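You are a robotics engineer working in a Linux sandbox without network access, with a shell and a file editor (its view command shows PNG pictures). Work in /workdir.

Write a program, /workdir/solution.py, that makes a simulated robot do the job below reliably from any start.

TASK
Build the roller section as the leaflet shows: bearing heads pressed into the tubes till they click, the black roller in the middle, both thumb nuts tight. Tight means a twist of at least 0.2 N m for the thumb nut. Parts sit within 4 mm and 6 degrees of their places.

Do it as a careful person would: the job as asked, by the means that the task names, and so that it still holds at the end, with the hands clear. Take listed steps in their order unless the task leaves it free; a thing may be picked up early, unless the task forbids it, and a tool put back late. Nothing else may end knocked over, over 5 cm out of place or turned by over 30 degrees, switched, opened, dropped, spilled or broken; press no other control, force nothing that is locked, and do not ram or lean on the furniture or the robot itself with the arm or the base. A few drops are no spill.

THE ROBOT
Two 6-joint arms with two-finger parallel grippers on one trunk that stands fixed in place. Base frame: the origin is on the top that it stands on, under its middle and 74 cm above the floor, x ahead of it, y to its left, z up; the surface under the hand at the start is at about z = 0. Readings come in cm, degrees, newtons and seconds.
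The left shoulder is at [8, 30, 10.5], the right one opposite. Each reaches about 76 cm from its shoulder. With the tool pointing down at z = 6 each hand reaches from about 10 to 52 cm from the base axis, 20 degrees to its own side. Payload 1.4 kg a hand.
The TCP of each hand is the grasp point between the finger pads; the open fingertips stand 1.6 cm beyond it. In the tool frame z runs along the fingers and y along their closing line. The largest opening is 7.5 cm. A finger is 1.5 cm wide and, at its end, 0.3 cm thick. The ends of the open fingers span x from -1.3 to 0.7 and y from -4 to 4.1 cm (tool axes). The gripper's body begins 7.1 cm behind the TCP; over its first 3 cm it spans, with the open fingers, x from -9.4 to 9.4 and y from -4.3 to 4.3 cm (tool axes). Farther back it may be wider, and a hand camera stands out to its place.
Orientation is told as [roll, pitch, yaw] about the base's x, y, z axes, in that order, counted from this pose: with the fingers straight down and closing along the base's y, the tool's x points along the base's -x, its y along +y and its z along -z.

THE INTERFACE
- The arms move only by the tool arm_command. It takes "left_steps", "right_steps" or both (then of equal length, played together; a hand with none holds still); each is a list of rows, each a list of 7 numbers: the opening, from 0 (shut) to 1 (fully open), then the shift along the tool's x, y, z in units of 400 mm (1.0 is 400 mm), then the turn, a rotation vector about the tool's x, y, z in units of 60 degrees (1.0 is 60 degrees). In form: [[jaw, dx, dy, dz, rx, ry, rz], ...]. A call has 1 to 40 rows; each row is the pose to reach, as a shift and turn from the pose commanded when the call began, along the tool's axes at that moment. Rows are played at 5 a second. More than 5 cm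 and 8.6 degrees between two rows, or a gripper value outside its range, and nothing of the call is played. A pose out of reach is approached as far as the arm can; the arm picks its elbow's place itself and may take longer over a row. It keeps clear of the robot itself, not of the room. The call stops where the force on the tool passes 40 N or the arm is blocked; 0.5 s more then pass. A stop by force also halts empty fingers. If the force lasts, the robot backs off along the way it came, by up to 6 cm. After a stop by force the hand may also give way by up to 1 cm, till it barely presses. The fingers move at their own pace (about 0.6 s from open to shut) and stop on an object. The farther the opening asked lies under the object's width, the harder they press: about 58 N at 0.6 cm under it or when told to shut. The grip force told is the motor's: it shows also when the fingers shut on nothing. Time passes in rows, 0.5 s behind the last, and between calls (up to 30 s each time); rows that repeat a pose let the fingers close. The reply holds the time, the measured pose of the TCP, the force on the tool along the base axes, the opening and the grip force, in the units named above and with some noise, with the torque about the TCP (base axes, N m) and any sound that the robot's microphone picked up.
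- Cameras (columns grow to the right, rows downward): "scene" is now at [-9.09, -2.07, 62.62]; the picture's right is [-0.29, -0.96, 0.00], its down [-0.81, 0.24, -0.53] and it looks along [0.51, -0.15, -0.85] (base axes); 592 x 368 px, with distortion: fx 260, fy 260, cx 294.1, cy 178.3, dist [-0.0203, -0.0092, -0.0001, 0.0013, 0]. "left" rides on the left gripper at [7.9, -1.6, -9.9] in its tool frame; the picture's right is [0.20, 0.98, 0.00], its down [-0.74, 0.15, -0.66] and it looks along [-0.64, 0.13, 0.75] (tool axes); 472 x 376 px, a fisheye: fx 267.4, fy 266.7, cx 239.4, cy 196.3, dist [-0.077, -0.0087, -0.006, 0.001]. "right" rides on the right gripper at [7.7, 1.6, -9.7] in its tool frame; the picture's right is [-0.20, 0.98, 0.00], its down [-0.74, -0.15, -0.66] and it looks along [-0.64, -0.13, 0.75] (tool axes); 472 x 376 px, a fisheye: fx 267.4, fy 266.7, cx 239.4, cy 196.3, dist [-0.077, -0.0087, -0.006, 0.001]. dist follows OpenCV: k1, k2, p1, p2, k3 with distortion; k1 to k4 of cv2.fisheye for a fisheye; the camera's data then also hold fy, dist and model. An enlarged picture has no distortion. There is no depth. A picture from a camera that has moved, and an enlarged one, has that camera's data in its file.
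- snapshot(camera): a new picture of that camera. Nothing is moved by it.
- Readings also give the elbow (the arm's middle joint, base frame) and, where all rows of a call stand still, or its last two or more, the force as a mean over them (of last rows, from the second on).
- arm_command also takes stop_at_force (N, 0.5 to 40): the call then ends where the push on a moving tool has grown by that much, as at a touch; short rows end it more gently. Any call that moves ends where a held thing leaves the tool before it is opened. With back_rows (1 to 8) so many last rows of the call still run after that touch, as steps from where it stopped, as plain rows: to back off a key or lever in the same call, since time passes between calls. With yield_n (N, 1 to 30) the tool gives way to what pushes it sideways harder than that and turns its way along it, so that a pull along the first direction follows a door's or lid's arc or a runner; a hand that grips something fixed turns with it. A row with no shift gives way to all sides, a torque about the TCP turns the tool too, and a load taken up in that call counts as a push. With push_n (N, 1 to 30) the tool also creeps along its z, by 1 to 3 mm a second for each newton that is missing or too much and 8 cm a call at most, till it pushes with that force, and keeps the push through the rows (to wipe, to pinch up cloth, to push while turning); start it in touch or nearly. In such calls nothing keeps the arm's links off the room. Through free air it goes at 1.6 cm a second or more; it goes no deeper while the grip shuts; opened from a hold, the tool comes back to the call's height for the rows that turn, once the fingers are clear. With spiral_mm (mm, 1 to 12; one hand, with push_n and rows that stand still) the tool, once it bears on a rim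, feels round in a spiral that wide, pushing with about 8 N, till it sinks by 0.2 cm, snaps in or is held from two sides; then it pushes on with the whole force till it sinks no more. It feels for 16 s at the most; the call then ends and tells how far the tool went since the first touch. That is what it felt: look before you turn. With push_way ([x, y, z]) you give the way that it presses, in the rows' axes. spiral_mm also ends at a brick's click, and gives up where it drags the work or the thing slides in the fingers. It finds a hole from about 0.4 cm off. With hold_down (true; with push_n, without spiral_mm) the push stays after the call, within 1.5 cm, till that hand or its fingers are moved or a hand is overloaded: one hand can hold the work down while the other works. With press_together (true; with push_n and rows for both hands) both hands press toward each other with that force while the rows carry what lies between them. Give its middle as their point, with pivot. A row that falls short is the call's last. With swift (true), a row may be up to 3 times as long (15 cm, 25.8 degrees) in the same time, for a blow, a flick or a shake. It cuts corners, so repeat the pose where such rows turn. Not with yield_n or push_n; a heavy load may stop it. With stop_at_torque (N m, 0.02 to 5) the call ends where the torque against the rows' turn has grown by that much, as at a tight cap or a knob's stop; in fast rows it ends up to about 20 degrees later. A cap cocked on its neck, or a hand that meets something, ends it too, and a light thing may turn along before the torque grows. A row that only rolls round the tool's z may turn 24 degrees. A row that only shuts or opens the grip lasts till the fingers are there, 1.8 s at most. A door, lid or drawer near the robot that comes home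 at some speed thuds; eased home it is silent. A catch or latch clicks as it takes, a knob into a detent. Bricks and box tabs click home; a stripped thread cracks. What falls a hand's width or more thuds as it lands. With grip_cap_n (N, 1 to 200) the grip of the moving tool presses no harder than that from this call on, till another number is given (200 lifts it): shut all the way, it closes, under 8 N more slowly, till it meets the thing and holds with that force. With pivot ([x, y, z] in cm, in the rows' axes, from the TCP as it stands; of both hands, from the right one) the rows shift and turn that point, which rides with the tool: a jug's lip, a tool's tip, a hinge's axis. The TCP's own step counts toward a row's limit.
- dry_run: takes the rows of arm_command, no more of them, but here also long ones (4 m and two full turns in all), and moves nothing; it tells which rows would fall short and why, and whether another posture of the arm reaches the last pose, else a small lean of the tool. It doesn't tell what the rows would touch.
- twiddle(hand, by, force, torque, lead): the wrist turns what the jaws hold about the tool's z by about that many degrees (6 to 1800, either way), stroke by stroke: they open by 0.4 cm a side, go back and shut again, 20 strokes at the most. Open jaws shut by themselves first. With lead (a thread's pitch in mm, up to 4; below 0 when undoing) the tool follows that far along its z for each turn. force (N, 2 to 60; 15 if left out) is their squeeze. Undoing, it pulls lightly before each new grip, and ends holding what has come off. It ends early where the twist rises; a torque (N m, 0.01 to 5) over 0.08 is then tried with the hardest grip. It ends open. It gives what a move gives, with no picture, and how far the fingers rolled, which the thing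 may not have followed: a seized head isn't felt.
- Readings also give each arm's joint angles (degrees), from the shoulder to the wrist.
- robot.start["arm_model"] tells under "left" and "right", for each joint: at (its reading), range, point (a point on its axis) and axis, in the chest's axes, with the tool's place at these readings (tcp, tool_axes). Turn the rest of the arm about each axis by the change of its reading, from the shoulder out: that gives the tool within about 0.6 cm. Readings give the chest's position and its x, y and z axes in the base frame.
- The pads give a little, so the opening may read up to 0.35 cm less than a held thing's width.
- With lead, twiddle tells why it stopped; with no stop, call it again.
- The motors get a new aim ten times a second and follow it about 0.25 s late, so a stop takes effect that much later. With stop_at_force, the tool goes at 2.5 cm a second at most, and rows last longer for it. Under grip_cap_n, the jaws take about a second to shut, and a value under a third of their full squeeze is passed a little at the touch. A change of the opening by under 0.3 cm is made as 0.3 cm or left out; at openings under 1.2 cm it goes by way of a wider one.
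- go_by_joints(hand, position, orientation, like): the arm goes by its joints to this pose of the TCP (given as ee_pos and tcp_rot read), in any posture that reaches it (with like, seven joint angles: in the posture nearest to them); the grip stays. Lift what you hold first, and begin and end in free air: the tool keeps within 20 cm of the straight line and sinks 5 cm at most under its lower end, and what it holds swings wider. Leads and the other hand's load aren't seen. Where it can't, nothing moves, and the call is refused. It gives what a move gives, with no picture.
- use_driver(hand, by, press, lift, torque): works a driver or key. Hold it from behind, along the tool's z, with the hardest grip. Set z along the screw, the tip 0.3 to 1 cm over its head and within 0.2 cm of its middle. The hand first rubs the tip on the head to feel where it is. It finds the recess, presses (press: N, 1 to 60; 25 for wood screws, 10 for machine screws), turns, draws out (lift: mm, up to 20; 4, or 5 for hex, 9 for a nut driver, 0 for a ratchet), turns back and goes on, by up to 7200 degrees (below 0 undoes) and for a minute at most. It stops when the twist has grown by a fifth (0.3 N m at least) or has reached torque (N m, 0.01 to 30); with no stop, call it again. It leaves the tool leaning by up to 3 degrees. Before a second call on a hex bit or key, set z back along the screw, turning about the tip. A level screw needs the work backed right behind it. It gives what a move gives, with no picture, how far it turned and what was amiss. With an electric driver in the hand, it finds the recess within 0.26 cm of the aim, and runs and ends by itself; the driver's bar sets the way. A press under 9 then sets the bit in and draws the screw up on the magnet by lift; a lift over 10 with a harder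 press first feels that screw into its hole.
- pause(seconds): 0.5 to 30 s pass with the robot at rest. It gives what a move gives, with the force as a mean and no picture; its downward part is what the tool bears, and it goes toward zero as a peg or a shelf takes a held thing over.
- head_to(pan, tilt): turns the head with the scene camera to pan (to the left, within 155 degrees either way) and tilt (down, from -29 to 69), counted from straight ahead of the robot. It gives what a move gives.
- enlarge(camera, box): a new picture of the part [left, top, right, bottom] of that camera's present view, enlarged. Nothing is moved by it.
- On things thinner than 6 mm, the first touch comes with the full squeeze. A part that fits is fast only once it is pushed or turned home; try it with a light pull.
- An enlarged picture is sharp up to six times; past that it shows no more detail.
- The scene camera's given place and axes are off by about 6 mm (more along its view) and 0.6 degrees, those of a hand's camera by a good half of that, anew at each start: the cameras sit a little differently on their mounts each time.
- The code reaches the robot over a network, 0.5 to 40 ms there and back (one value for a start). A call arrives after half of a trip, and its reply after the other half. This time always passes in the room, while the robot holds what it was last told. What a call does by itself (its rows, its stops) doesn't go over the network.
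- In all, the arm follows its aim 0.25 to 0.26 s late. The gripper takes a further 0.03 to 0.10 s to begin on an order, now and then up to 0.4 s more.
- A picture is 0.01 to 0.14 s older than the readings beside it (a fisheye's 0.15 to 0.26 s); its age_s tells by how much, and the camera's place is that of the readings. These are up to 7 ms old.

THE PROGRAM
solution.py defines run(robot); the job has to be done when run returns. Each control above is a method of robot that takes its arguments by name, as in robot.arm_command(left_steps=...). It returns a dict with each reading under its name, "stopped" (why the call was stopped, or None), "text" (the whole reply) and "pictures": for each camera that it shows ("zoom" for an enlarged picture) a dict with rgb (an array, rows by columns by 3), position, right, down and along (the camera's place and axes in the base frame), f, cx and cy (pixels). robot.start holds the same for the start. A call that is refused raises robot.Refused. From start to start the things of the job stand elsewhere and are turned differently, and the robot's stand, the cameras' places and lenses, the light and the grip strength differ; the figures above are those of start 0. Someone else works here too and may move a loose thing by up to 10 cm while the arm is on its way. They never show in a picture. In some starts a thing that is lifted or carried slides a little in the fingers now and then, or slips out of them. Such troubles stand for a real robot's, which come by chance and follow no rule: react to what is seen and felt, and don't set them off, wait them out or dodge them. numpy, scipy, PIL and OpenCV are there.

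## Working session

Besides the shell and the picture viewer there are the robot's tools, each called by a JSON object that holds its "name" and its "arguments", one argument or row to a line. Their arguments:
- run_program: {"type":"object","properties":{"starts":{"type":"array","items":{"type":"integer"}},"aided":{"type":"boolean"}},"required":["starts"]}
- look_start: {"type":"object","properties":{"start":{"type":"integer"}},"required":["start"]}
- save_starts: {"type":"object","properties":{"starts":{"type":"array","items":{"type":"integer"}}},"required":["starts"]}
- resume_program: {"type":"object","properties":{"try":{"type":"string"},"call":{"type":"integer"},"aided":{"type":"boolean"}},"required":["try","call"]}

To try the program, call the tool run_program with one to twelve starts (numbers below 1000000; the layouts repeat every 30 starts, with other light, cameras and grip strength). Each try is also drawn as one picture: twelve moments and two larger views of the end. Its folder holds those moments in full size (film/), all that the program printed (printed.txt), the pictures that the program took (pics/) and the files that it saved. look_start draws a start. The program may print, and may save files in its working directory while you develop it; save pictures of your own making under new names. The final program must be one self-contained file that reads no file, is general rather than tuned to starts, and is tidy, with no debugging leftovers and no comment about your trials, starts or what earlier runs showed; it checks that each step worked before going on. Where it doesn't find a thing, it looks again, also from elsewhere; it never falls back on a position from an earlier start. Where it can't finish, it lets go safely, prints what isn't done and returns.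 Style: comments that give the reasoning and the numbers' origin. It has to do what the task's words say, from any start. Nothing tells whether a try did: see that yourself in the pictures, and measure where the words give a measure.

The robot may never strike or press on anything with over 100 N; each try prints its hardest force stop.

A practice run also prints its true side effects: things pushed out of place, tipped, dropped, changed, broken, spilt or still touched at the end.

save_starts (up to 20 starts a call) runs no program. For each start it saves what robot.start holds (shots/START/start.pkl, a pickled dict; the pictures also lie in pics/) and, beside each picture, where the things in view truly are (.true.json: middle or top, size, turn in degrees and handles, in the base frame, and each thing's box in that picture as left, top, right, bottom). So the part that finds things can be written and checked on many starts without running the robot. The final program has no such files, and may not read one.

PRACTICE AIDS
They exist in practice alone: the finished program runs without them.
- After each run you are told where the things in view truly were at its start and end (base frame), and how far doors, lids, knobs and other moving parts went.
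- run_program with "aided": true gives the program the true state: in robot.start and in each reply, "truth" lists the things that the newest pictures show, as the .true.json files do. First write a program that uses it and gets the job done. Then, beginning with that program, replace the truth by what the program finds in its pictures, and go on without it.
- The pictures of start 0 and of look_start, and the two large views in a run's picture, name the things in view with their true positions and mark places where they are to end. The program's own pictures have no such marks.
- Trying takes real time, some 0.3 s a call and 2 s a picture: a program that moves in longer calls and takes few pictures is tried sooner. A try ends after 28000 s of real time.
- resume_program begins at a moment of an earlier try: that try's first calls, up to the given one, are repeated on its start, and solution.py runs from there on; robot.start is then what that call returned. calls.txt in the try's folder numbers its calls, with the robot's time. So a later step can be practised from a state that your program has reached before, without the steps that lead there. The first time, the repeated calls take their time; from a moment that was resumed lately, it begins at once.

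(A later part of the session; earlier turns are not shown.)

```bash
cd /workdir; cat src/p8*.py
```

```text
# ---------------------------------------------------------------- picking and placing

STAND_OFF = 5       # a hand stops this far before a grasp, looks, and then comes straight
LEEWAY = 1.2        # the fingers open at least this much wider than a thing
PAD_GIVE = .15      # the opening reads about this much less than a held thing's width
PADS_MIDDLE = .05   # the open fingers' ends span y from -4 to 4.1
LIFT = STUD_TOP - WALL_TOP + .5     # frees a part even from a stud
DEAD_END = 25       # the cost of a rest from which no grasp leads on at once; it may still be a step on the way


def backed(tool, by):
    return tool @ pose(-by * Z)


def squared(shape, grip):
    """A thing's pose in the tool frame once the pads have turned it flat against them and centred it."""
    facing = np.round(grip[1, :3]) if shape is GUIDE else unit(grip[1, :3] * (X + Y))
    grip = pose(turn=np.cross(grip[:3, :3] @ facing, Y)) @ grip
    return shifted(grip, (PADS_MIDDLE - grip[1, 3]) * Y)


def strain(q, slack):
    """How awkward postures are: best are joints in mid range and an elbow that is not stretched."""
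    cost = (4 * np.maximum(1 - slack / (15 * DEG), 0) + (q[..., 4] / .9) ** 2 + (q[..., 5] / 2.2) ** 2
            + np.maximum(-q[..., 2] / .3 - 1.5, 0))
    return np.where(slack > 4 * DEG, cost, np.inf)


class Goal:
    """Poses, any of which will do for a thing, and the arms that may bring it there from `lift` above.

    `drawback(arm, q, tools)` is a further cost of doing the work in some postures.
    """

    def __init__(self, poses, arms, lift, drawback=None, in_the_way=(), costs=0):
        self.poses, self.arms, self.lift = poses.reshape(-1, 4, 4), arms, lift
        self.drawback, self.in_the_way = drawback, list(in_the_way)
        self.costs = np.broadcast_to(costs, poses.shape[:-2]).ravel()


class Hands(Cell):
    """Getting things into a hand with a grasp that suits what is to be done, and putting them down."""

    def rate(self, arm, thing, goal, grasps=None, spare=.1):
        """For each grasp, the cost of the best of the goal's poses that leaves the hand room to spare, and that pose."""
        grasps = grasps or thing.kind.grasps
        tools = goal.poses[:, None] @ grasps.poses
        q = arm.true.backward(tools)
        costs = np.full(q.shape[:2], np.inf)
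        rows, columns = np.nonzero(arm.true.slack(q) > 4 * DEG)
        if len(rows):
            tools, q = tools[rows, columns], q[rows, columns]
            back, above = (arm.true.backward(T) for T in (backed(tools, STAND_OFF), shifted(tools, goal.lift * Z)))
            cost = strain(q, np.min([arm.true.slack(each) for each in (q, back, above)], 0)) + goal.costs[rows]
            cost += arm.dislike(q) + (goal.drawback(arm, q, tools) if goal.drawback else 0)
            best = np.argsort(cost)[:min(3500, np.isfinite(cost).sum())]
            obstacles = self.surroundings(arm.held, thing) + goal.in_the_way
            least_room = spare - min(.15 * self.setbacks, .6)   # a finger that brushes something is better than giving up
            for width in set(grasps.widths):
                some, room = best[grasps.widths[columns[best]] == width], 1.2
                for postures, wider in ((q, LEEWAY), (back, LEEWAY), (q, 0)):
                    room = np.minimum(room, arm.room(postures[some], obstacles, width + wider, far=1.2))
                    some, room = some[room > least_room], room[room > least_room]
                costs[rows[some], columns[some]] = cost[some] + 3 * (1.2 - room) ** 2
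        return costs.min(0) + grasps.costs, goal.poses[costs.argmin(0)]

    def rate_held(self, arm, goal):
        grasp = Grasps([inverse(arm.grip)], [arm.held_width + PAD_GIVE], [0])
        costs, poses = self.rate(arm, arm.held, goal, grasp)
        return costs[0], poses[0]

    def lying(self, thing, T=None):
        return Goal((thing.T if T is None else T) @ thing.kind.turns, self.arms, 3)

    def move(self, arm, tool):
        self.travel(arm, arm.reachable(arm.true.backward(tool)))

    # Looking closely.

    def locate(self, view, thing, cov):
        """Correct a thing's pose by a hand's view, if that shows it; a round thing keeps its turn about its axis."""
        sight = self.sight(view, thing, cov)
        twins = [other for other in self.all_of(thing.shape) if other is not thing]
        if not sight.clear or any(norm(twin.T[:3, 3] - sight.T[:3, 3]) < 1.5 for twin in twins):
            return False
        thing.T = sight.T if thing.shape is GUIDE else nearest_turn(sight.T, thing.T)
        holder = self.holder(thing)
        if holder:
            holder.grip = inverse(holder.tool()) @ thing.T
        return True

    def check_grip(self, arm, view=None):
        """See how a thing sits in the fingers: square to the pads, but perhaps slid or turned between them."""
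        thing = arm.held
        if arm.has_lost():
            raise Setback(f'the {thing.name} has left the fingers')
        arm.grip, lever = squared(thing.shape, arm.grip), np.eye(6)
        thing.T = arm.tool() @ arm.grip
        lever[:3, 3:] = np.cross(np.eye(3), arm.tool()[:3, 3] - thing.T[:3, 3])     # it turns about the pads
        self.locate(view or self.close_up(arm, thing.skin()), thing,
                    lever @ spread((.5, .08, .5), (.7, 8, .7), arm.tool()) @ lever.T)

    def find_again(self, thing):
        """Look from above for a thing that is not where it was; someone may have moved it by 10 cm."""
        self.lose(thing)
        found = self.look_around(thing.shape, [thing.middle()])
        if not found:
            self.decoys.append(thing)
            raise Setback(f'the {thing.name} is not where it was seen')
        self.things[self.things.index(found)], thing.T = thing, found.T

    def in_stock(self, *shapes):
        """The known parts of some shapes; if there are none, all of the top is searched."""
        for shape in shapes:
            if not self.all_of(*shapes) and shape in self.missing:
                for arm in self.arms:
                    self.free(arm)
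                self.take_stock()
                if not self.all_of(shape) and not self.look_around(shape, LOOKOUTS):
                    self.decoys = []        # one of them may have been the real thing after all
                    self.find_missing(self.survey(), [shape], SURE - .2)
        if not self.all_of(*shapes):
            raise Setback(f'no {KINDS[shapes[0]].name} is in sight')
        return self.all_of(*shapes)

    # Single moves.

    def widest(self, arm, tool, width, thing):
        """The widest opening that leaves the fingers room."""
        q, obstacles = arm.true.backward(tool[None]), self.obstacles(arm, thing)
        openings = np.minimum(width + np.array([2.4, 1.8, LEEWAY]), OPEN)
        return openings[np.argmax([arm.room(q, obstacles, opening, far=.6)[0] for opening in openings])]

    def take(self, arm, thing, grasp, width):
        """From the stand-off, close the fingers on a thing."""
        tool = thing.T @ grasp
        arm.opening = self.widest(arm, tool, width, thing)
        arm.slide(backed(tool, 2.8))
        arm.settle(backed(tool, 2.8), within=.25, tries=2)
        arm.slide(tool, .15)
        arm.settle(tool, within=.15, tries=3, upright=1)
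        arm.jaws(0)
        note('  took', thing.name, arm.width(), width, gap(arm.tool(), tool)[:3])
        if abs(arm.width() + PAD_GIVE - width) > .4:
            self.let_go(arm, thing, width)
            raise arm.failure(f'the fingers missed the {thing.name}')
        arm.held, arm.held_width, arm.grip = thing, arm.width(), squared(thing.shape, inverse(arm.tool()) @ thing.T)

    def let_go(self, arm, thing, width=None):
        """Open and draw back along the fingers."""
        arm.held = None
        arm.relax()
        arm.jaws(self.widest(arm, arm.tool(), width or arm.held_width + PAD_GIVE, thing))
        arm.draw_off(-STAND_OFF * arm.tool()[:3, 2])

    def pick(self, arm, thing, uses):
        """Pick a thing up with the grasp that is best now and, by the costs `uses`, later.

        If it lies too far from where it was thought to be, the hand stays empty and its pose is corrected.
        """
        costs, poses = self.rate(arm, thing, self.lying(thing))
        best = np.argmin(costs + uses)
        grasp = thing.kind.grasps.only([best])
        thing.T = planned = poses[best]
        note('pick', arm.hand, thing.name, thing.middle(), costs[best], uses[best], grasp.poses[0][:3, 3], grasp.poses[0][:3, 2])
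        arm.opening = min(grasp.widths[0] + 3.5, OPEN)
        self.move(arm, backed(planned @ grasp.poses[0], STAND_OFF))
        large = thing.shape.size > 10       # a survey tells the turn of a large thing well, but not where it ends
        if not self.locate(self.close_up(arm, thing.skin()), thing,
                           spread((.7, .7, 1.3), 4, thing.T) if large else spread(.7, 10)):
            return self.find_again(thing)
        moved = norm(thing.skin() - carry(planned, thing.shape.skin)).max()
        if moved < .5 or moved < 2 and self.rate(arm, thing, Goal(thing.T, [arm], 3), grasp)[0][0] < costs[best] + 2.5:
            self.take(arm, thing, grasp.poses[0], grasp.widths[0])
            arm.draw_off(LIFT * Z, .15)
            self.check_grip(arm)

    def hover(self, arm, goal):
        """Carry what a hand holds to above the goal's best pose, and return that pose."""
        cost, T = self.rate_held(arm, goal)
        if np.isinf(cost):
            raise Setback(f'the {arm.held.name} cannot be set down as it is held')
        note('hover', arm.hand, arm.held.name, cost, T[:3, 3], T[:3, 2], (T @ inverse(arm.grip))[:3, 2])
        self.move(arm, shifted(T, goal.lift * Z) @ inverse(arm.grip))
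        return T

    def lower(self, arm, goal):
        """Set what a hand holds down on the top or in a cradle, and keep hold of it."""
        T = self.hover(arm, goal)
        self.check_grip(arm)
        ends = carry(arm.grip, arm.held.shape.ends)
        arm.slide(shifted(T, 1.2 * Z) @ inverse(arm.grip), .15)
        arm.settle(shifted(T, .8 * Z) @ inverse(arm.grip), ends, within=.2, tries=3)
        arm.slide(shifted(T, -.25 * Z) @ inverse(arm.grip), .1)       # the top's height is known to about that

    def put_down(self, arm, goal):
        self.lower(arm, goal)
        self.let_go(arm, arm.held)

    def plan_meeting(self, giver, taker, uses):
        """The giver's posture, and the taker's grasp and width, for passing a thing over; None if there is none."""
        thing = giver.held
        grasps, turns = thing.kind.grasps, thing.kind.turns
        choices = RANDOM.permutation(np.argwhere(np.tile(np.isfinite(uses), (len(turns), 1))))[:900]
        holds, widths = turns[choices[:, 0]] @ grasps.poses[choices[:, 1]], grasps.widths[choices[:, 1]]
        fist, room = Cloud(giver.true.hand_balls(giver.width() + LEEWAY / 2)), np.ones(len(holds))
        for i, (hold, width) in enumerate(zip(holds, widths)):
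            balls = taker.true.hand_balls(width + LEEWAY / 2)
            room[i] = min((fist.distance(carry(giver.grip @ hold, balls[:, :3])) - balls[:, 3]).min(), 1)
        costs = uses[choices[:, 1]] + 4 * (1 - room) ** 2
        keep = np.flatnonzero(room > .25)[np.argsort(costs[room > .25])][:200]
        # The hands meet between the arms, high enough to be clear of all that stands on the top.
        first = RANDOM.uniform(*(giver.true.limits + (15 * DEG, -15 * DEG)).T, (150000, 6))
        tools = giver.true.forward(first)
        near = (np.abs(tools[:, :3, 3] - (27, 0, 19)) < (10, 10, 4)).all(1) & (tools[:, 2, 2] < .2)
        first, tools = first[near][:500], tools[near][:500]
        second = taker.true.backward(tools[:, None] @ giver.grip @ holds[keep])
        total = strain(first, giver.true.slack(first))[:, None] + strain(second, taker.true.slack(second)) + costs[keep]
        obstacles = self.surroundings(thing)
        for i, j in zip(*np.unravel_index(np.argsort(total, None)[:min(150, np.isfinite(total).sum())], total.shape)):
            mine, theirs = (np.array([q, arm.true.backward(backed(arm.true.forward(q), STAND_OFF))])
                            for arm, q in ((giver, first[i]), (taker, second[i, j])))
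            links = giver.limbs(first[i], 0)[1:]
            if (min(giver.true.slack(mine).min(), taker.true.slack(theirs).min()) > 8 * DEG
                    and giver.room(mine, obstacles, None, thing.shape, giver.grip).min() > 2
                    and taker.room(theirs, obstacles + links, widths[keep[j]]).min() > 1.8):
                note('hand over', giver.hand, thing.name, total[i, j], room[keep[j]], first[i] / DEG, second[i, j] / DEG, holds[keep[j]][:3, 3], holds[keep[j]][:3, 2])
                return first[i], holds[keep[j]], widths[keep[j]]
        return None

    def hand_over(self, giver, uses):
        """Pass a thing to the other hand in the air, if that can take it with a grasp of finite `uses`."""
        thing, taker = giver.held, self.other(giver)
        meeting = self.plan_meeting(giver, taker, uses)
        if meeting is None:
            return False
        q, hold, width = meeting
        self.travel(giver, q)
        self.check_grip(giver)
        giver.busy, taker.opening = True, min(width + 3.5, OPEN)
        self.move(taker, backed(thing.T @ hold, STAND_OFF))
        self.locate(self.close_up(taker, thing.skin()), thing, spread(.4, 2))
        self.take(taker, thing, hold, width)
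        giver.busy, giver.held = False, None
        taker.push(0 * Z)       # it takes up the weight
        self.let_go(giver, thing)
        self.check_grip(taker)
        return True

    # Choosing the moves.

    def spots(self, radii, count, room=TUBE_RADIUS + 1):
        """Bare places on the top, best those at the given distances from the left and right arms' feet."""
        spots = self.bare[self.bare[:, 3] > room, :3]
        for thing in self.things + self.fixtures:
            if not self.holder(thing):
                spots = spots[thing.distance(spots + Z) > room]
        costs = sum((norm(spots - arm.true.foot[:3, 3]) - radius) ** 2 for arm, radius in zip(self.arms, radii))
        chosen = []
        for spot in spots[np.argsort(costs)]:
            if len(chosen) < count and all(norm(spot - other) > 3.5 for other in chosen):
                chosen.append(spot)
        return chosen

    def rests(self, thing, uses=None):
        """Where to put a thing down so that it can be picked up for a use, given by its costs by arm and grasp."""
        others = self.surroundings(thing)

        def vacant(T):
            skin = carry(T, thing.shape.skin)
            return all(other.distance(skin).min() > (-.4 if other in self.all_of(BOARD) else .8) for other in others)

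        places = [(resting(thing.shape, way, spot, 0), cost) for spot in self.spots((33, 33), 7)
                  for ways, cost in thing.kind.rests for way in ways]
        places = [(T, cost) for T, cost in places if vacant(T)]
        if thing.shape in STEEL + BLACK:
            for cradle in [board.T @ T for board in self.all_of(BOARD) for T in board.cradles]:
                for flip in FLIPS:
                    places += [(T, 0) for T in cradle @ flip @ pose(np.outer((0, -1.5, 1.5), Z)) if vacant(T)][:1]
        if not places:
            raise Setback(f'there is no place to put the {thing.name}')
        # It will lie a little off, so the next grasp is planned with more room.
        costs = [cost + min([DEAD_END] + [(self.rate(arm, thing, self.lying(thing, T), spare=.35)[0] + use).min()
                                          for arm, use in (uses or {}).items()]) for T, cost in places]
        return Goal(np.array([T for T, _ in places])[:, None] @ thing.kind.turns, self.arms, 3, costs=np.c_[costs])

    def free(self, arm):
        if arm.held:
            self.put_down(arm, self.rests(arm.held))

    def regrasp(self, holder, uses):
        """Bring a held thing nearer to a use, by way of the other hand or of the top."""
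        thing, other = holder.held, self.other(holder)
        rest = self.rests(thing, uses)
        cost = self.rate_held(holder, rest)[0]
        if other in uses and not other.held and cost > uses[other].min() + 12 and self.hand_over(holder, uses[other]):
            return
        if np.isfinite(cost):
            return self.put_down(holder, rest)
        self.free(other)
        if not self.hand_over(holder, self.rate(other, thing, rest)[0]):
            raise Setback(f'the {thing.name} cannot be turned')

    def fetch(self, thing, goal, pick=True):
        """Get a thing into a hand that can bring it to the goal, and return that arm.

        Without `pick` it is only made to lie so that one grasp serves both ends.
        """
        costs = {arm: self.rate(arm, thing, goal)[0] for arm in goal.arms}
        least = np.min(list(costs.values()))
        if np.isinf(least):
            raise Setback(f'no hand can bring the {thing.name} to its place')
        for limit in least + np.arange(3, 9, .5):       # the longer it takes, the poorer a grasp will do
            uses = {arm: np.where(cost < limit, cost, np.inf) for arm, cost in costs.items()}
            holder = self.holder(thing)
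            if holder:
                if holder in uses and self.rate_held(holder, goal)[0] < limit + 1:
                    return holder
                self.regrasp(holder, uses)
                continue
            picks = {arm: self.rate(arm, thing, self.lying(thing))[0] for arm in self.arms}
            if np.isinf(list(picks.values())).all():
                self.find_again(thing)      # seen from close by it may lie otherwise, or be something else
                raise Setback(f'no hand can get at the {thing.name}')
            if all(np.isinf(picks[arm] + use).all() for arm, use in uses.items()):
                rest = self.rests(thing, uses)
                if rest.costs.min() >= DEAD_END:
                    continue
                uses = {arm: np.minimum(self.rate(arm, thing, rest)[0], 40) for arm in self.arms}
            elif not pick:
                return None
            arm = min(uses, key=lambda arm: (picks[arm] + uses[arm]).min())
            if arm.held:
                self.free(arm)
            else:
                self.pick(arm, thing, uses[arm])
        raise Setback(f'the {thing.name} could not be fetched')

    def handiest(self, shape, goal):
        """The loose thing of a shape that is in a hand, or else easiest to bring to a goal."""
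        things = self.in_stock(shape)
        uses = {arm: np.minimum(self.rate(arm, things[0], goal)[0], 30) for arm in goal.arms}
        return min(things, key=lambda thing: -1 if self.holder(thing) else min(
            (self.rate(arm, thing, self.lying(thing))[0] + use).min() for arm, use in uses.items()))

    def withdraw(self):
        """After a setback, take the hands out of whatever they are in, the upper one first."""
        for arm in sorted(self.arms, key=lambda arm: -arm.tool()[2, 3]):
            arm.busy = arm.aim_sure = False
            if arm.held and arm.has_lost():
                self.lose(arm.held)
                arm.held = None
            arm.relax()
            with suppress(Setback):     # if one hand is stuck, the other may make room for it
                if arm.held:
                    arm.draw_off(LIFT * Z)
                elif arm.room(arm.q()[None], self.obstacles(arm))[0] < 2:
                    arm.jaws(max(arm.opening, arm.width() + LEEWAY * (arm.opening == 0)))
                    arm.draw_off(-STAND_OFF * arm.tool()[:3, 2])
```

```bash
cd /workdir; cat src/p9*.py
```

```text
# ---------------------------------------------------------------- the job

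ROLLER_HEIGHT = NOTCH_FLOOR + AXLE_RADIUS
GUIDE_TOP = WALL_TOP + 2 * GUIDE_HALF[0]
NUT_DROP = .6       # a nut slips this far over its stud's tip before the thread takes
# The leaflet's steps: each part with its seat in the frame. The roller farthest from the robot comes first.
STEPS = ([(name, shapes[2], pose((x * NOTCH_PITCH, 0, ROLLER_HEIGHT), 90 * DEG * X)) for name, shapes, x in (
             ('the first steel roller', STEEL, 1), ('the black roller', BLACK, 0), ('the second steel roller', STEEL, -1))]
         + [(f'the {name} guide', GUIDE, pose(side * STUD * Y + (GUIDE_TOP - GUIDE_HALF[0]) * Z, 90 * DEG * Y))
            for name, side in (('first', 1), ('second', -1))]
         + [(f'the {name} thumb nut', NUT, pose(side * STUD + GUIDE_TOP * Z)) for name, side in (('first', 1), ('second', -1))])
PRESSING_HAND = Shape([rod(2.6, (0, 6)), rod(4, (6, 12)), rod(7, (12, 30))], pitch=9)    # room kept over a tube
STUD_ROOM = Shape([rod(.9, (WALL_TOP, STUD_TOP + .3), at=side * STUD[:2]) for side in (1, -1)], pitch=9)
# Between the walls a roller's flanges have 0.55 cm of play to each side, but its hubs, of radius 1.2, only 0.1.
FLANGES_CLEAR, HUBS_CLEAR = (WALL_TOP + radius + .3 - ROLLER_HEIGHT for radius in (TUBE_RADIUS + .1, 1.2))
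# So one hub is dipped in well short of its wall and brought up against it; then the other one fits.
# Each stage is a shift along the axle, a height over the seat, and a tilt.
TILT_IN = np.array([(.45, HUBS_CLEAR, 0), (.45, 1.5, 4.5 * DEG), (-.5, 1.5, 4.5 * DEG), (-.5, .9, 0)])
FINGERTIPS = Grasps([spin(Y, (180 - lean) * DEG) @ pose(-1.6 * Z) for lean in range(-30, 31, 10)], [0] * 7, [0] * 7)
# Where a part does not go in at once, places round the first aim are tried, as far apart as a bevel catches.
AROUND = pose(np.vstack([np.zeros((2, 3)), .2 * circle(4), .35 * circle(6)]))
# A nut has to meet the tip within about 0.12 cm (x is along the line of sight); its second touch is beside the hole.
NUT_SEARCH = np.vstack([0 * X, .45 * Y, np.outer((0, .14, -.14, .28, -.28), X), .18 * circle(4), .3 * circle(6)])
TIGHT = .4          # N m; twice what is asked, since friction blurs the twist that is felt by about 0.1
STROKE_STEP, STROKE_OPENING = 4 * DEG, 4.6      # open, the fingers pass the knurl by 1 cm a side


def heads_in(tube):
    return (STEEL if tube.shape in STEEL else BLACK).index(tube.shape)


def off_upright(weight):
    return lambda arm, q, tools: weight * angle(tools[:, :3, 2], -Z)


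class Job(Hands):

    def __init__(self, robot):
        super().__init__(robot)
        self.done = 0

    # Putting a part into its seat, which is a pose in the frame of another thing, the base.

    def see_seat(self, arm, base, seat, points):
        """Where a hand's camera has a seat. One picture shows it and the held part, so the arm's errors drop out."""
        around = carry(base.T @ seat, points[:, None] + 2.6 * circle(8)).reshape(-1, 3)
        fixed = base is self.frame
        view = self.close_up(arm, np.vstack([arm.held.skin(), around]) if arm.held else around, 6 if fixed else .8)
        if arm.held:
            self.check_grip(arm, view)
        # The frame's place is known well; a wide search could take a held guide's edges for those of a wall.
        sight = self.sight(view, base, spread(.1, .2), .62) if fixed else self.sight(view, base, spread(.4, 1))
        if not (sight.clear or fixed and sight.edges > .35):    # the frame's pale inner edges hardly show in flat light
            raise arm.failure(f'the {base.name} is not where it should be')
        return (sight.T if fixed else nearest_turn(sight.T, base.T)) @ seat

    def line_up(self, arm, base, seat, points, height):
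        """Bring some points of the held part to a height over their places; returns the seat's pose."""
        for _ in range(3):
            T = self.see_seat(arm, base, seat, points)
            T = T if arm.held.shape is GUIDE else nearest_turn(T, arm.held.T)
            tool = shifted(T, height * Z) @ inverse(arm.grip)
            far = norm(gap(tool, arm.tool())[:3]) > .6
            if far:
                arm.slide(shifted(tool, .2 * Z), .1)
            arm.settle(tool, carry(arm.grip, points))
            if not far:
                break
        return T

    def descents(self, arm, base, seats, points, above, below):
        """Lower the held part toward one seat after the other, and tell each time how high its points stay."""
        for seat in seats:
            T = self.line_up(arm, base, seat, points, above)
            yield self.press_on(arm, shifted(T, below * Z), T, points)
            arm.slide(shifted(T, (above + .4) * Z) @ inverse(arm.grip), .1)

    def press_on(self, arm, way, seat, points):
        """Lower the held part slowly through poses, and see how high some points of it stay over their seat."""
        arm.slide(way @ inverse(arm.grip), .06)
        if way[..., 2, 3].min() < seat[2, 3]:       # the joints' friction alone could hold it up by 0.4 cm
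            arm.push(-4 * Z)
        self.check_grip(arm)
        note('  descent', arm.held.name, (carry(arm.held.T, points) - carry(seat, points)).ravel(), self.reply[arm.hand + '_contact_force'])
        return (carry(arm.held.T, points) - carry(seat, points))[:, 2]

    def insert(self, arm, seats, points, above, below):
        """Lower the held part till it is down; on an edge it would stay more than 1 cm higher."""
        if not any(heights.max() < max(below, 0) + .6 for heights in self.descents(arm, self.frame, seats, points, above, below)):
            raise arm.failure(f'the {arm.held.name} does not go into its place')

    # Bearing heads.

    def head_goal(self, mouth, limbs, *in_the_way):
        """The right hand's goal over a tube's mouth, while the left arm's limbs hold the tube."""
        def drawback(arm, q, tools):
            # The wrist is soft, so the push should pass close by its joints; 3 N m bend it by 17 degrees.
            load = norm(arm.true.torques(q, Z, 30 * Z)[:, 3:])
            # The rim's width in the picture tells its distance, so the left hand may hide neither side of it.
            eyes, rim = (tools @ arm.true.mount)[:, :3, 3] + PLUG * Z, carry(mouth, (TUBE_RADIUS + .5) * circle(12))
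            leeway = np.minimum(*(limb.leeway(eyes, rim) for limb in limbs[:2]))
            return load + 2 * np.maximum(load - 3, 0) ** 2 + 8 * np.maximum(.7 - leeway, 0) ** 2

        return Goal(mouth @ KINDS[HEAD].turns, [self.right], PLUG + .9, drawback, [*limbs, *in_the_way])

    def plan_press(self, tube):
        """Where the left hand is to stand a tube, open end up, so that the right one can press a head into it."""
        upright = pose((TUBE_END + AXLE_TOP) * Z) @ FLIPS[1:] if heads_in(tube) else pose(TUBE_END * Z) @ FLIPS
        plans = []
        for spot in self.spots((40, 32), 10):
            mouth = pose(spot + upright[0, :3, 3] + TUBE_END * Z)
            stand = Goal(shifted(upright, spot)[:, None] @ tube.kind.turns, [self.left], 2,
                         in_the_way=[Thing(PRESSING_HAND, mouth)])
            costs, poses = self.rate(self.left, tube, stand)
            best = costs.argmin()
            if np.isfinite(costs[best]):
                q = self.left.true.backward(poses[best] @ tube.kind.grasps.poses[best])
                press = self.head_goal(mouth, self.left.limbs(q, 2 * TUBE_RADIUS + .2), Thing(tube.shape, poses[best]))
                plans.append((costs[best] + self.rate(self.right, tube, press, KINDS[HEAD].grasps)[0].min(), stand, press))
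        if not any(np.isfinite(plan[0]) for plan in plans):
            raise Setback('there is no room to press')
        note('plans', np.array([plan[0] for plan in plans]), [plan[2].poses[0][:2, 3].tolist() for plan in plans])
        return min(plans, key=lambda plan: plan[0] + self.setbacks * RANDOM.random())[1:]

    def press_head(self, tube):
        left, right = self.arms
        self.in_stock(HEAD)
        stand, press = self.plan_press(tube)
        self.fetch(tube, stand, pick=False)
        head = self.handiest(HEAD, press)
        self.fetch(head, press)
        self.fetch(tube, stand)
        self.fetch(head, press)         # it was put aside if the tube needed both hands
        self.lower(left, stand)
        left.busy = True
        left.push(-3 * Z, left.grip[:3, 3])
        end = FLIPS[int(tube.T[2, 2] < 0)] @ pose(TUBE_END * Z)
        self.hover(right, self.head_goal(tube.T @ end, self.body(left)))
        # The plug's tapered end goes in freely; its last 0.4 cm need the push.
        if not any(height < .7 and self.click_home(right)
                   for height, in self.descents(right, tube, end @ AROUND[:6], -PLUG * Z[None], PLUG + .3, .2)):
            raise right.failure('the bearing head does not click home')
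        self.things.remove(head)
        tube.T = tube.T @ end @ pose(-TUBE_END * Z)
        tube.shape = (STEEL if tube.shape in STEEL else BLACK)[heads_in(tube) + 1]
        left.grip = inverse(left.tool()) @ tube.T
        self.let_go(right, tube)
        left.busy = False
        right.park()
        left.draw_off(2 * Z, .15)
        self.check_grip(left)
        checkpoint(self, 'pressed')

    def click_home(self, arm):
        """Push harder by steps till the click is heard, at about 22 N; the robot stops by itself at 40 N."""
        clicks = self.heard.count('snap')
        for force in (10, 18, 24, 29, 33, 37):
            stop = arm.push(-force * Z, arm.grip[:3, 3])
            note('  push', force, arm.held.T[:3, 3], self.reply[arm.hand + '_contact_force'], self.heard.count('snap') - clicks)
            if self.heard.count('snap') > clicks or stop:
                break
        return self.heard.count('snap') > clicks

    # Each of the next three leaves a part in its seat, still held, and returns the arm.

    def lay_roller(self, shape, seat):
        roller = max(self.in_stock(*(STEEL if shape in STEEL else BLACK)[::-1]),
                     key=lambda tube: (heads_in(tube), bool(self.holder(tube)), -tube.T[0, 3]))
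        while heads_in(roller) < 2:
            self.press_head(roller)
        goal = Goal((self.frame.T @ seat @ FLIPS)[:, None] @ roller.kind.turns, self.arms, FLANGES_CLEAR, off_upright(2),
                    [Thing(STUD_ROOM, self.frame.T)])
        arm = self.fetch(roller, goal)
        seat, ends = inverse(self.frame.T) @ self.hover(arm, goal), np.outer((-WALL_IN, WALL_IN), Z)
        self.line_up(arm, self.frame, seat, ends, FLANGES_CLEAR)
        for side, aim in zip((1, -1) * 3, AROUND @ seat):
            T = self.line_up(arm, self.frame, aim, ends, HUBS_CLEAR)
            axle = side * T[:3, 2]
            way = nudged(T, TILT_IN @ np.array([np.r_[axle, 0 * Z], np.r_[Z, 0 * Z], np.r_[0 * Z, np.cross(axle, Z)]]))
            # A hub on a wall stays 2.1 cm up. That is not pressed on: wedged aslant, the roller would lever a head out.
            if self.press_on(arm, way, T, ends).max() < 1.45 and self.press_on(arm, shifted(T, -.3 * Z), T, ends).max() < .6:
                return arm
            arm.slide(shifted(T, (HUBS_CLEAR + .4) * Z) @ inverse(arm.grip), .1)
        raise arm.failure(f'the {roller.name} does not go into its place')

    def clear_wall(self, outward):
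        """Push the rollers off a wall with shut fingertips; a hub that touches it would lie 0.1 cm under the guide."""
        for _, _, seat in STEPS[:3]:
            # The flange is touched midway between its rim and the hub's.
            flange = shifted(self.frame.T @ pose(seat[:3, 3] + 1.8 * Z), (TUBE_END + FLANGE) * outward)
            goal = Goal(shifted(flange, 1.6 * outward) @ ANY_TURN, self.arms, LIFT, off_upright(3))
            arm, costs, poses = min(((arm, *self.rate(arm, None, goal, FINGERTIPS)) for arm in self.arms),
                                    key=lambda plan: plan[1].min())
            if np.isinf(costs.min()):
                raise Setback('no hand can reach the end of a roller')
            tool = (poses @ FINGERTIPS.poses)[costs.argmin()]
            note('prod', arm.hand, costs.min(), tool[:3, 3], tool[:3, 2], tool[:3, 1] @ outward)
            arm.opening = 0
            self.move(arm, shifted(tool, LIFT * Z))
            arm.slide(tool, .2)
            arm.settle(tool, within=.2, tries=3, upright=1)
            arm.slide(shifted(tool, -1.5 * outward), .1)
            arm.push(-4 * outward, 1.6 * Z)       # a roller slides at about 3 N, the loaded frame at about 12
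            note('  prodded', gap(arm.tool(), tool)[:3], gap(arm.tool(), tool)[:3] @ outward, self.reply[arm.hand + '_contact_force'])
            arm.slide(shifted(tool, np.outer((0, LIFT), Z)), .2)

    def lay_guide(self, shape, seat):
        stud, outward = STUD * np.sign(seat[1, 3] * STUD[1]), np.sign(seat[1, 3]) * self.frame.T[:3, 1]
        self.in_stock(shape)
        if not any(arm.held for arm in self.arms):      # else it was done before the guide was taken up
            self.clear_wall(outward)

        def off_stud(arm, q, tools):        # held at the stud's hole, that hole is steered best
            return .3 * norm(tools[:, :2, 3] - carry(self.frame.T, stud[None])[0, :2])

        goal = Goal((self.frame.T @ seat @ FLIPS)[:, None] @ KINDS[shape].turns, self.arms, LIFT + .4, off_stud)
        arm = self.fetch(self.handiest(shape, goal), goal)
        seat = inverse(self.frame.T) @ self.hover(arm, goal)
        hole, pin = carry(inverse(seat), np.array([stud, stud * (-1, 1, 1)]) + WALL_TOP * Z)
        self.insert(arm, AROUND @ seat, np.array([hole, hole, hole, pin]), STUD_TOP - WALL_TOP + .3, PIN_TOP - WALL_TOP + .5)
        # On its stud it can only swing; a degree is 0.13 cm at the pin.
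        swings = pose(stud) @ spin(Z, np.array([0, 0, 1.5, -1.5, 3, -3]) * DEG) @ pose(-stud)
        self.insert(arm, swings @ seat, np.array([hole, pin]), PIN_TOP - WALL_TOP + .3, -.3)
        arm.push(4 * (outward - Z))     # the play of its holes takes it farther from the hubs
        return arm

    def lay_nut(self, shape, seat):
        """A picture tells where the stud is across the line of sight; along it, the nut feels for its small drop."""
        tip = self.frame.T @ shifted(seat, (STUD_TOP - GUIDE_TOP) * Z)
        goal = Goal(tip @ KINDS[shape].turns, self.arms, 1.6, off_upright(6))
        arm = self.fetch(self.handiest(shape, goal), goal)
        self.hover(arm, goal)
        nut = arm.held
        view = self.close_up(arm, np.vstack([nut.skin(), carry(tip, STUD_END.skin)]), .8)
        self.check_grip(arm, view)
        facing = spin(Z, np.arctan2(*(tip - view.T)[1::-1, 3]))
        sight = fit(view, STUD_END, tip, spread((.01, .15, .01), .1, facing), [nut])
        note('stud', sight.edges, sight.count, (sight.T - tip)[:3, 3] @ facing[:3, :3], unit((tip - view.T)[:3, 3]))
        tip = sight.T if sight.edges > .4 else tip
        top = STUD_TOP - .25        # the arm's height is true to about that; a touch on the tip tells it better
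        for offset in carry(facing, NUT_SEARCH):
            T = nearest_turn(shifted(tip, offset), nut.T)
            arm.slide(shifted(T, .55 * Z) @ inverse(arm.grip), .1)
            arm.settle(shifted(T, .35 * Z) @ inverse(arm.grip), arm.grip[None, :3, 3], within=.05)
            before = (nut.T - tip)[:3, 3] @ facing[:3, :3]
            self.press_on(arm, shifted(T, -(NUT_DROP + .3) * Z), T, nut.shape.ends)
            note('  touch', nut.T[2, 3], 'before', before, 'after', (nut.T - tip)[:3, 3] @ facing[:3, :3], true_error(nut))
            # Had it slid off beside the stud, it would be 1 cm off.
            if .6 * NUT_DROP < top - nut.T[2, 3] < 2 * NUT_DROP and norm((nut.T - tip)[:2, 3]) < .55:
                return arm
            top = max(top, nut.T[2, 3])
            arm.draw_off((STUD_TOP + .7 - nut.T[2, 3]) * Z, .1)
        raise arm.failure('the thumb nut does not go over its stud')

    # Tightening.

    def plan_strokes(self, nut, T, arms):
        """The arm and the tool poses of the longest clockwise stroke about a nut's seat.

        The fingers stand beside the wrist's axis, so all joints take part. Far out, the hand has to lean.
        """
        plans = []
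        for arm in arms:
            for lean in range(-30, 31, 5):
                # The fingertips stay 0.9 cm over the guide and reach the knurl all along the nut's way.
                hold = pose(1.25 * Z, (180 - lean) * DEG * Y) @ pose(-1.25 * Z)
                tools = T @ spin(-Z, np.arange(0, 4 * np.pi, STROKE_STEP)) @ hold
                q = arm.true.backward(tools)
                good = np.minimum(arm.true.slack(q), arm.true.slack(arm.true.backward(backed(tools, 3)))) > 4 * DEG
                good[1:] &= np.abs(np.diff(q, axis=0)).max(1) < 2 * STROKE_STEP
                good[good] = arm.room(q[good], self.surroundings(nut), STROKE_OPENING) > .3
                run = max(np.split(np.arange(len(good)), np.flatnonzero(~good)), key=len)[1:]
                merit = len(run) * STROKE_STEP - 3 * abs(lean) * DEG - .2 * arm.dislike(q[run]).max(initial=0)
                plans.append((merit if len(run) > 8 else -np.inf, arm, tools[run]))
        merit, arm, tools = max(plans, key=lambda plan: plan[0])
        if np.isinf(merit):
            raise Setback('no hand can turn the thumb nut')
        note('strokes', arm.hand, len(tools) * STROKE_STEP / DEG, angle(tools[0, :3, 2], -Z) / DEG, T[:3, 3])
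        return arm, tools

    def stroke(self, arm, path, drags):
        """Turn the held nut along a path till it is tight; `drags` gathers the twists felt while it runs free.

        The twist is the wrist's spring times its lag. On the guide it grows by only 0.013 N m a degree, so
        steps of 32 degrees, and of 8 once it grows, do not overshoot much.
        """
        at, twist = 0, TIGHT / 2
        while at < len(path) - 1 and twist < TIGHT:
            to = at + (2 if twist > TIGHT / 4 else 8)
            arm.follow(path[at:to + 1], force=-1.5 * Z)     # a light push lets the thread take
            felt = STIFFNESS[5] * (arm.aim[5] - arm.motors[5])
            at, twist = to, felt - np.median(drags)
            note('   twist', at, felt, twist, (arm.tool()[:3, 3] - arm.true.forward(path[min(at, len(path) - 1)])[:3, 3]))
            if twist < TIGHT / 4:
                drags.append(felt)
        return min(at, len(path) - 1), twist >= TIGHT

    def tighten(self, nut, seat):
        """Screw a nut down, stroke by stroke, till two grips in a row find it tight."""
        arm, tools = self.plan_strokes(nut, self.frame.T @ seat, self.arms)
        self.free(arm)
        arm.opening = STROKE_OPENING
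        self.move(arm, backed(tools[len(tools) // 2], 3))
        T = self.see_seat(arm, self.frame, seat, np.zeros((1, 3)))
        tools = self.plan_strokes(nut, T, [arm])[1]
        self.move(arm, backed(tools[0], 3))
        arm.slide(backed(tools[0], .3), .15)
        # The way back is a little higher, since a fast hand sags.
        path, way_back = arm.true.backward(tools), arm.true.backward(backed(tools, .3))
        drags, turned, tight = [STIFFNESS[5] * FRICTION[5] + .05] * 3, 0, 0
        while tight < 2:
            if turned > 2 * np.pi * 13:     # it needs 7 turns at most, at a pitch of 0.1 cm
                raise Setback('the thumb nut does not get tight')
            arm.settle(tools[0], within=.15, tries=2, upright=1)
            arm.jaws(0)
            if abs(arm.width() + PAD_GIVE - 2 * NUT_RADIUS) > .4:
                raise Setback('the fingers missed the thumb nut')
            at, stopped = self.stroke(arm, path, drags)
            turned, tight = turned + at * STROKE_STEP, tight + 1 if stopped else 0
            note('  stroke', turned / DEG, tight, np.median(drags), true_error(nut, self.frame.T @ seat), true_error(self.frame))
            arm.relax()
            arm.jaws(STROKE_OPENING)
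            arm.follow(np.vstack([arm.q(), way_back[at::-1]]), 1.6)
        arm.draw_off(-STAND_OFF * arm.tool()[:3, 2])
        nut.T = T
        if self.locate(self.close_up(arm, nut.skin(), 3), nut, spread(.3, 2)) and nut.T[2, 3] > T[2, 3] + .45:
            raise Setback('the thumb nut has jammed above the guide')

    # The whole.

    def seated(self, shape, seat):
        """The part that sits in a seat, if any; one that rests on an edge is 1.4 cm too high or more."""
        ends = carry(self.frame.T @ seat, shape.ends)
        return next((part for part in self.all_of(shape) if not self.holder(part)
                     and cdist(ends, carry(part.T, shape.ends)).min(1).max() < 1.2), None)

    def next_step(self):
        _, shape, seat = STEPS[self.done]
        part = self.seated(shape, seat)
        if not part:
            arm = {GUIDE: self.lay_guide, NUT: self.lay_nut}.get(shape, self.lay_roller)(shape, seat)
            part = arm.held
            self.let_go(arm, part)
            if not (self.locate(self.close_up(arm, part.skin(), 2), part, spread(.3, 2)) and self.seated(shape, seat)):
                raise Setback(f'the {part.name} has not stayed in its place')
        if shape is NUT:
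            checkpoint(self, 'nut on')
            self.tighten(part, seat)
        self.done += 1
        self.things.remove(part)
        self.frame.shape = Assembly([(FRAME, pose())] + [step[1:] for step in STEPS[:self.done]])
        checkpoint(self, f'done {self.done}')

    def build(self):
        """Each step, and each new try at one, begins with a fresh look; ten setbacks in a row end the work."""
        while self.done < len(STEPS) and self.setbacks < 10 and 'pop' not in self.heard:
            try:
                if self.setbacks:
                    self.withdraw()
                self.take_stock()
                for arm in self.arms:
                    if not arm.calibrated:
                        self.calibrate(arm)
                        checkpoint(self, 'calibrated')
                self.next_step()
                self.setbacks, self.left.shunned, self.right.shunned = 0, [], []
            except (Setback, ValueError) as setback:    # the latter comes of a fit that degenerates
                print(f'{STEPS[self.done][0]}: {setback}')
                note('SETBACK', setback)
                self.setbacks += 1

    def wind_up(self):
        """Put down what is held, and take the hands away."""
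        for attempt in range(4):
            try:
                if attempt or self.setbacks:
                    self.withdraw()
                for arm in self.arms:
                    if arm.held and attempt > 1:        # no good place is in reach: set it down where it is
                        arm.draw_off(-(arm.held.skin()[:, 2].min() - BOARD_TOP / 2) * Z)
                        self.let_go(arm, arm.held)
                    self.free(arm)
                return self.survey()
            except (Setback, ValueError) as setback:
                print(f'clearing up: {setback}')
        return None


def run(robot):
    job = Job(robot)
    job.build()
    view = job.wind_up()
    left = ['a bearing head that has popped out again'] * ('pop' in job.heard) + [step[0] for step in STEPS[job.done:]]
    if left:
        print('Not done:', ', '.join(left))
    elif view is None or np.isinf(job.drift(view, job.frame)):
        print('All steps were done, but the last look does not confirm the result.')
    else:
        print('The roller section is built.')
```

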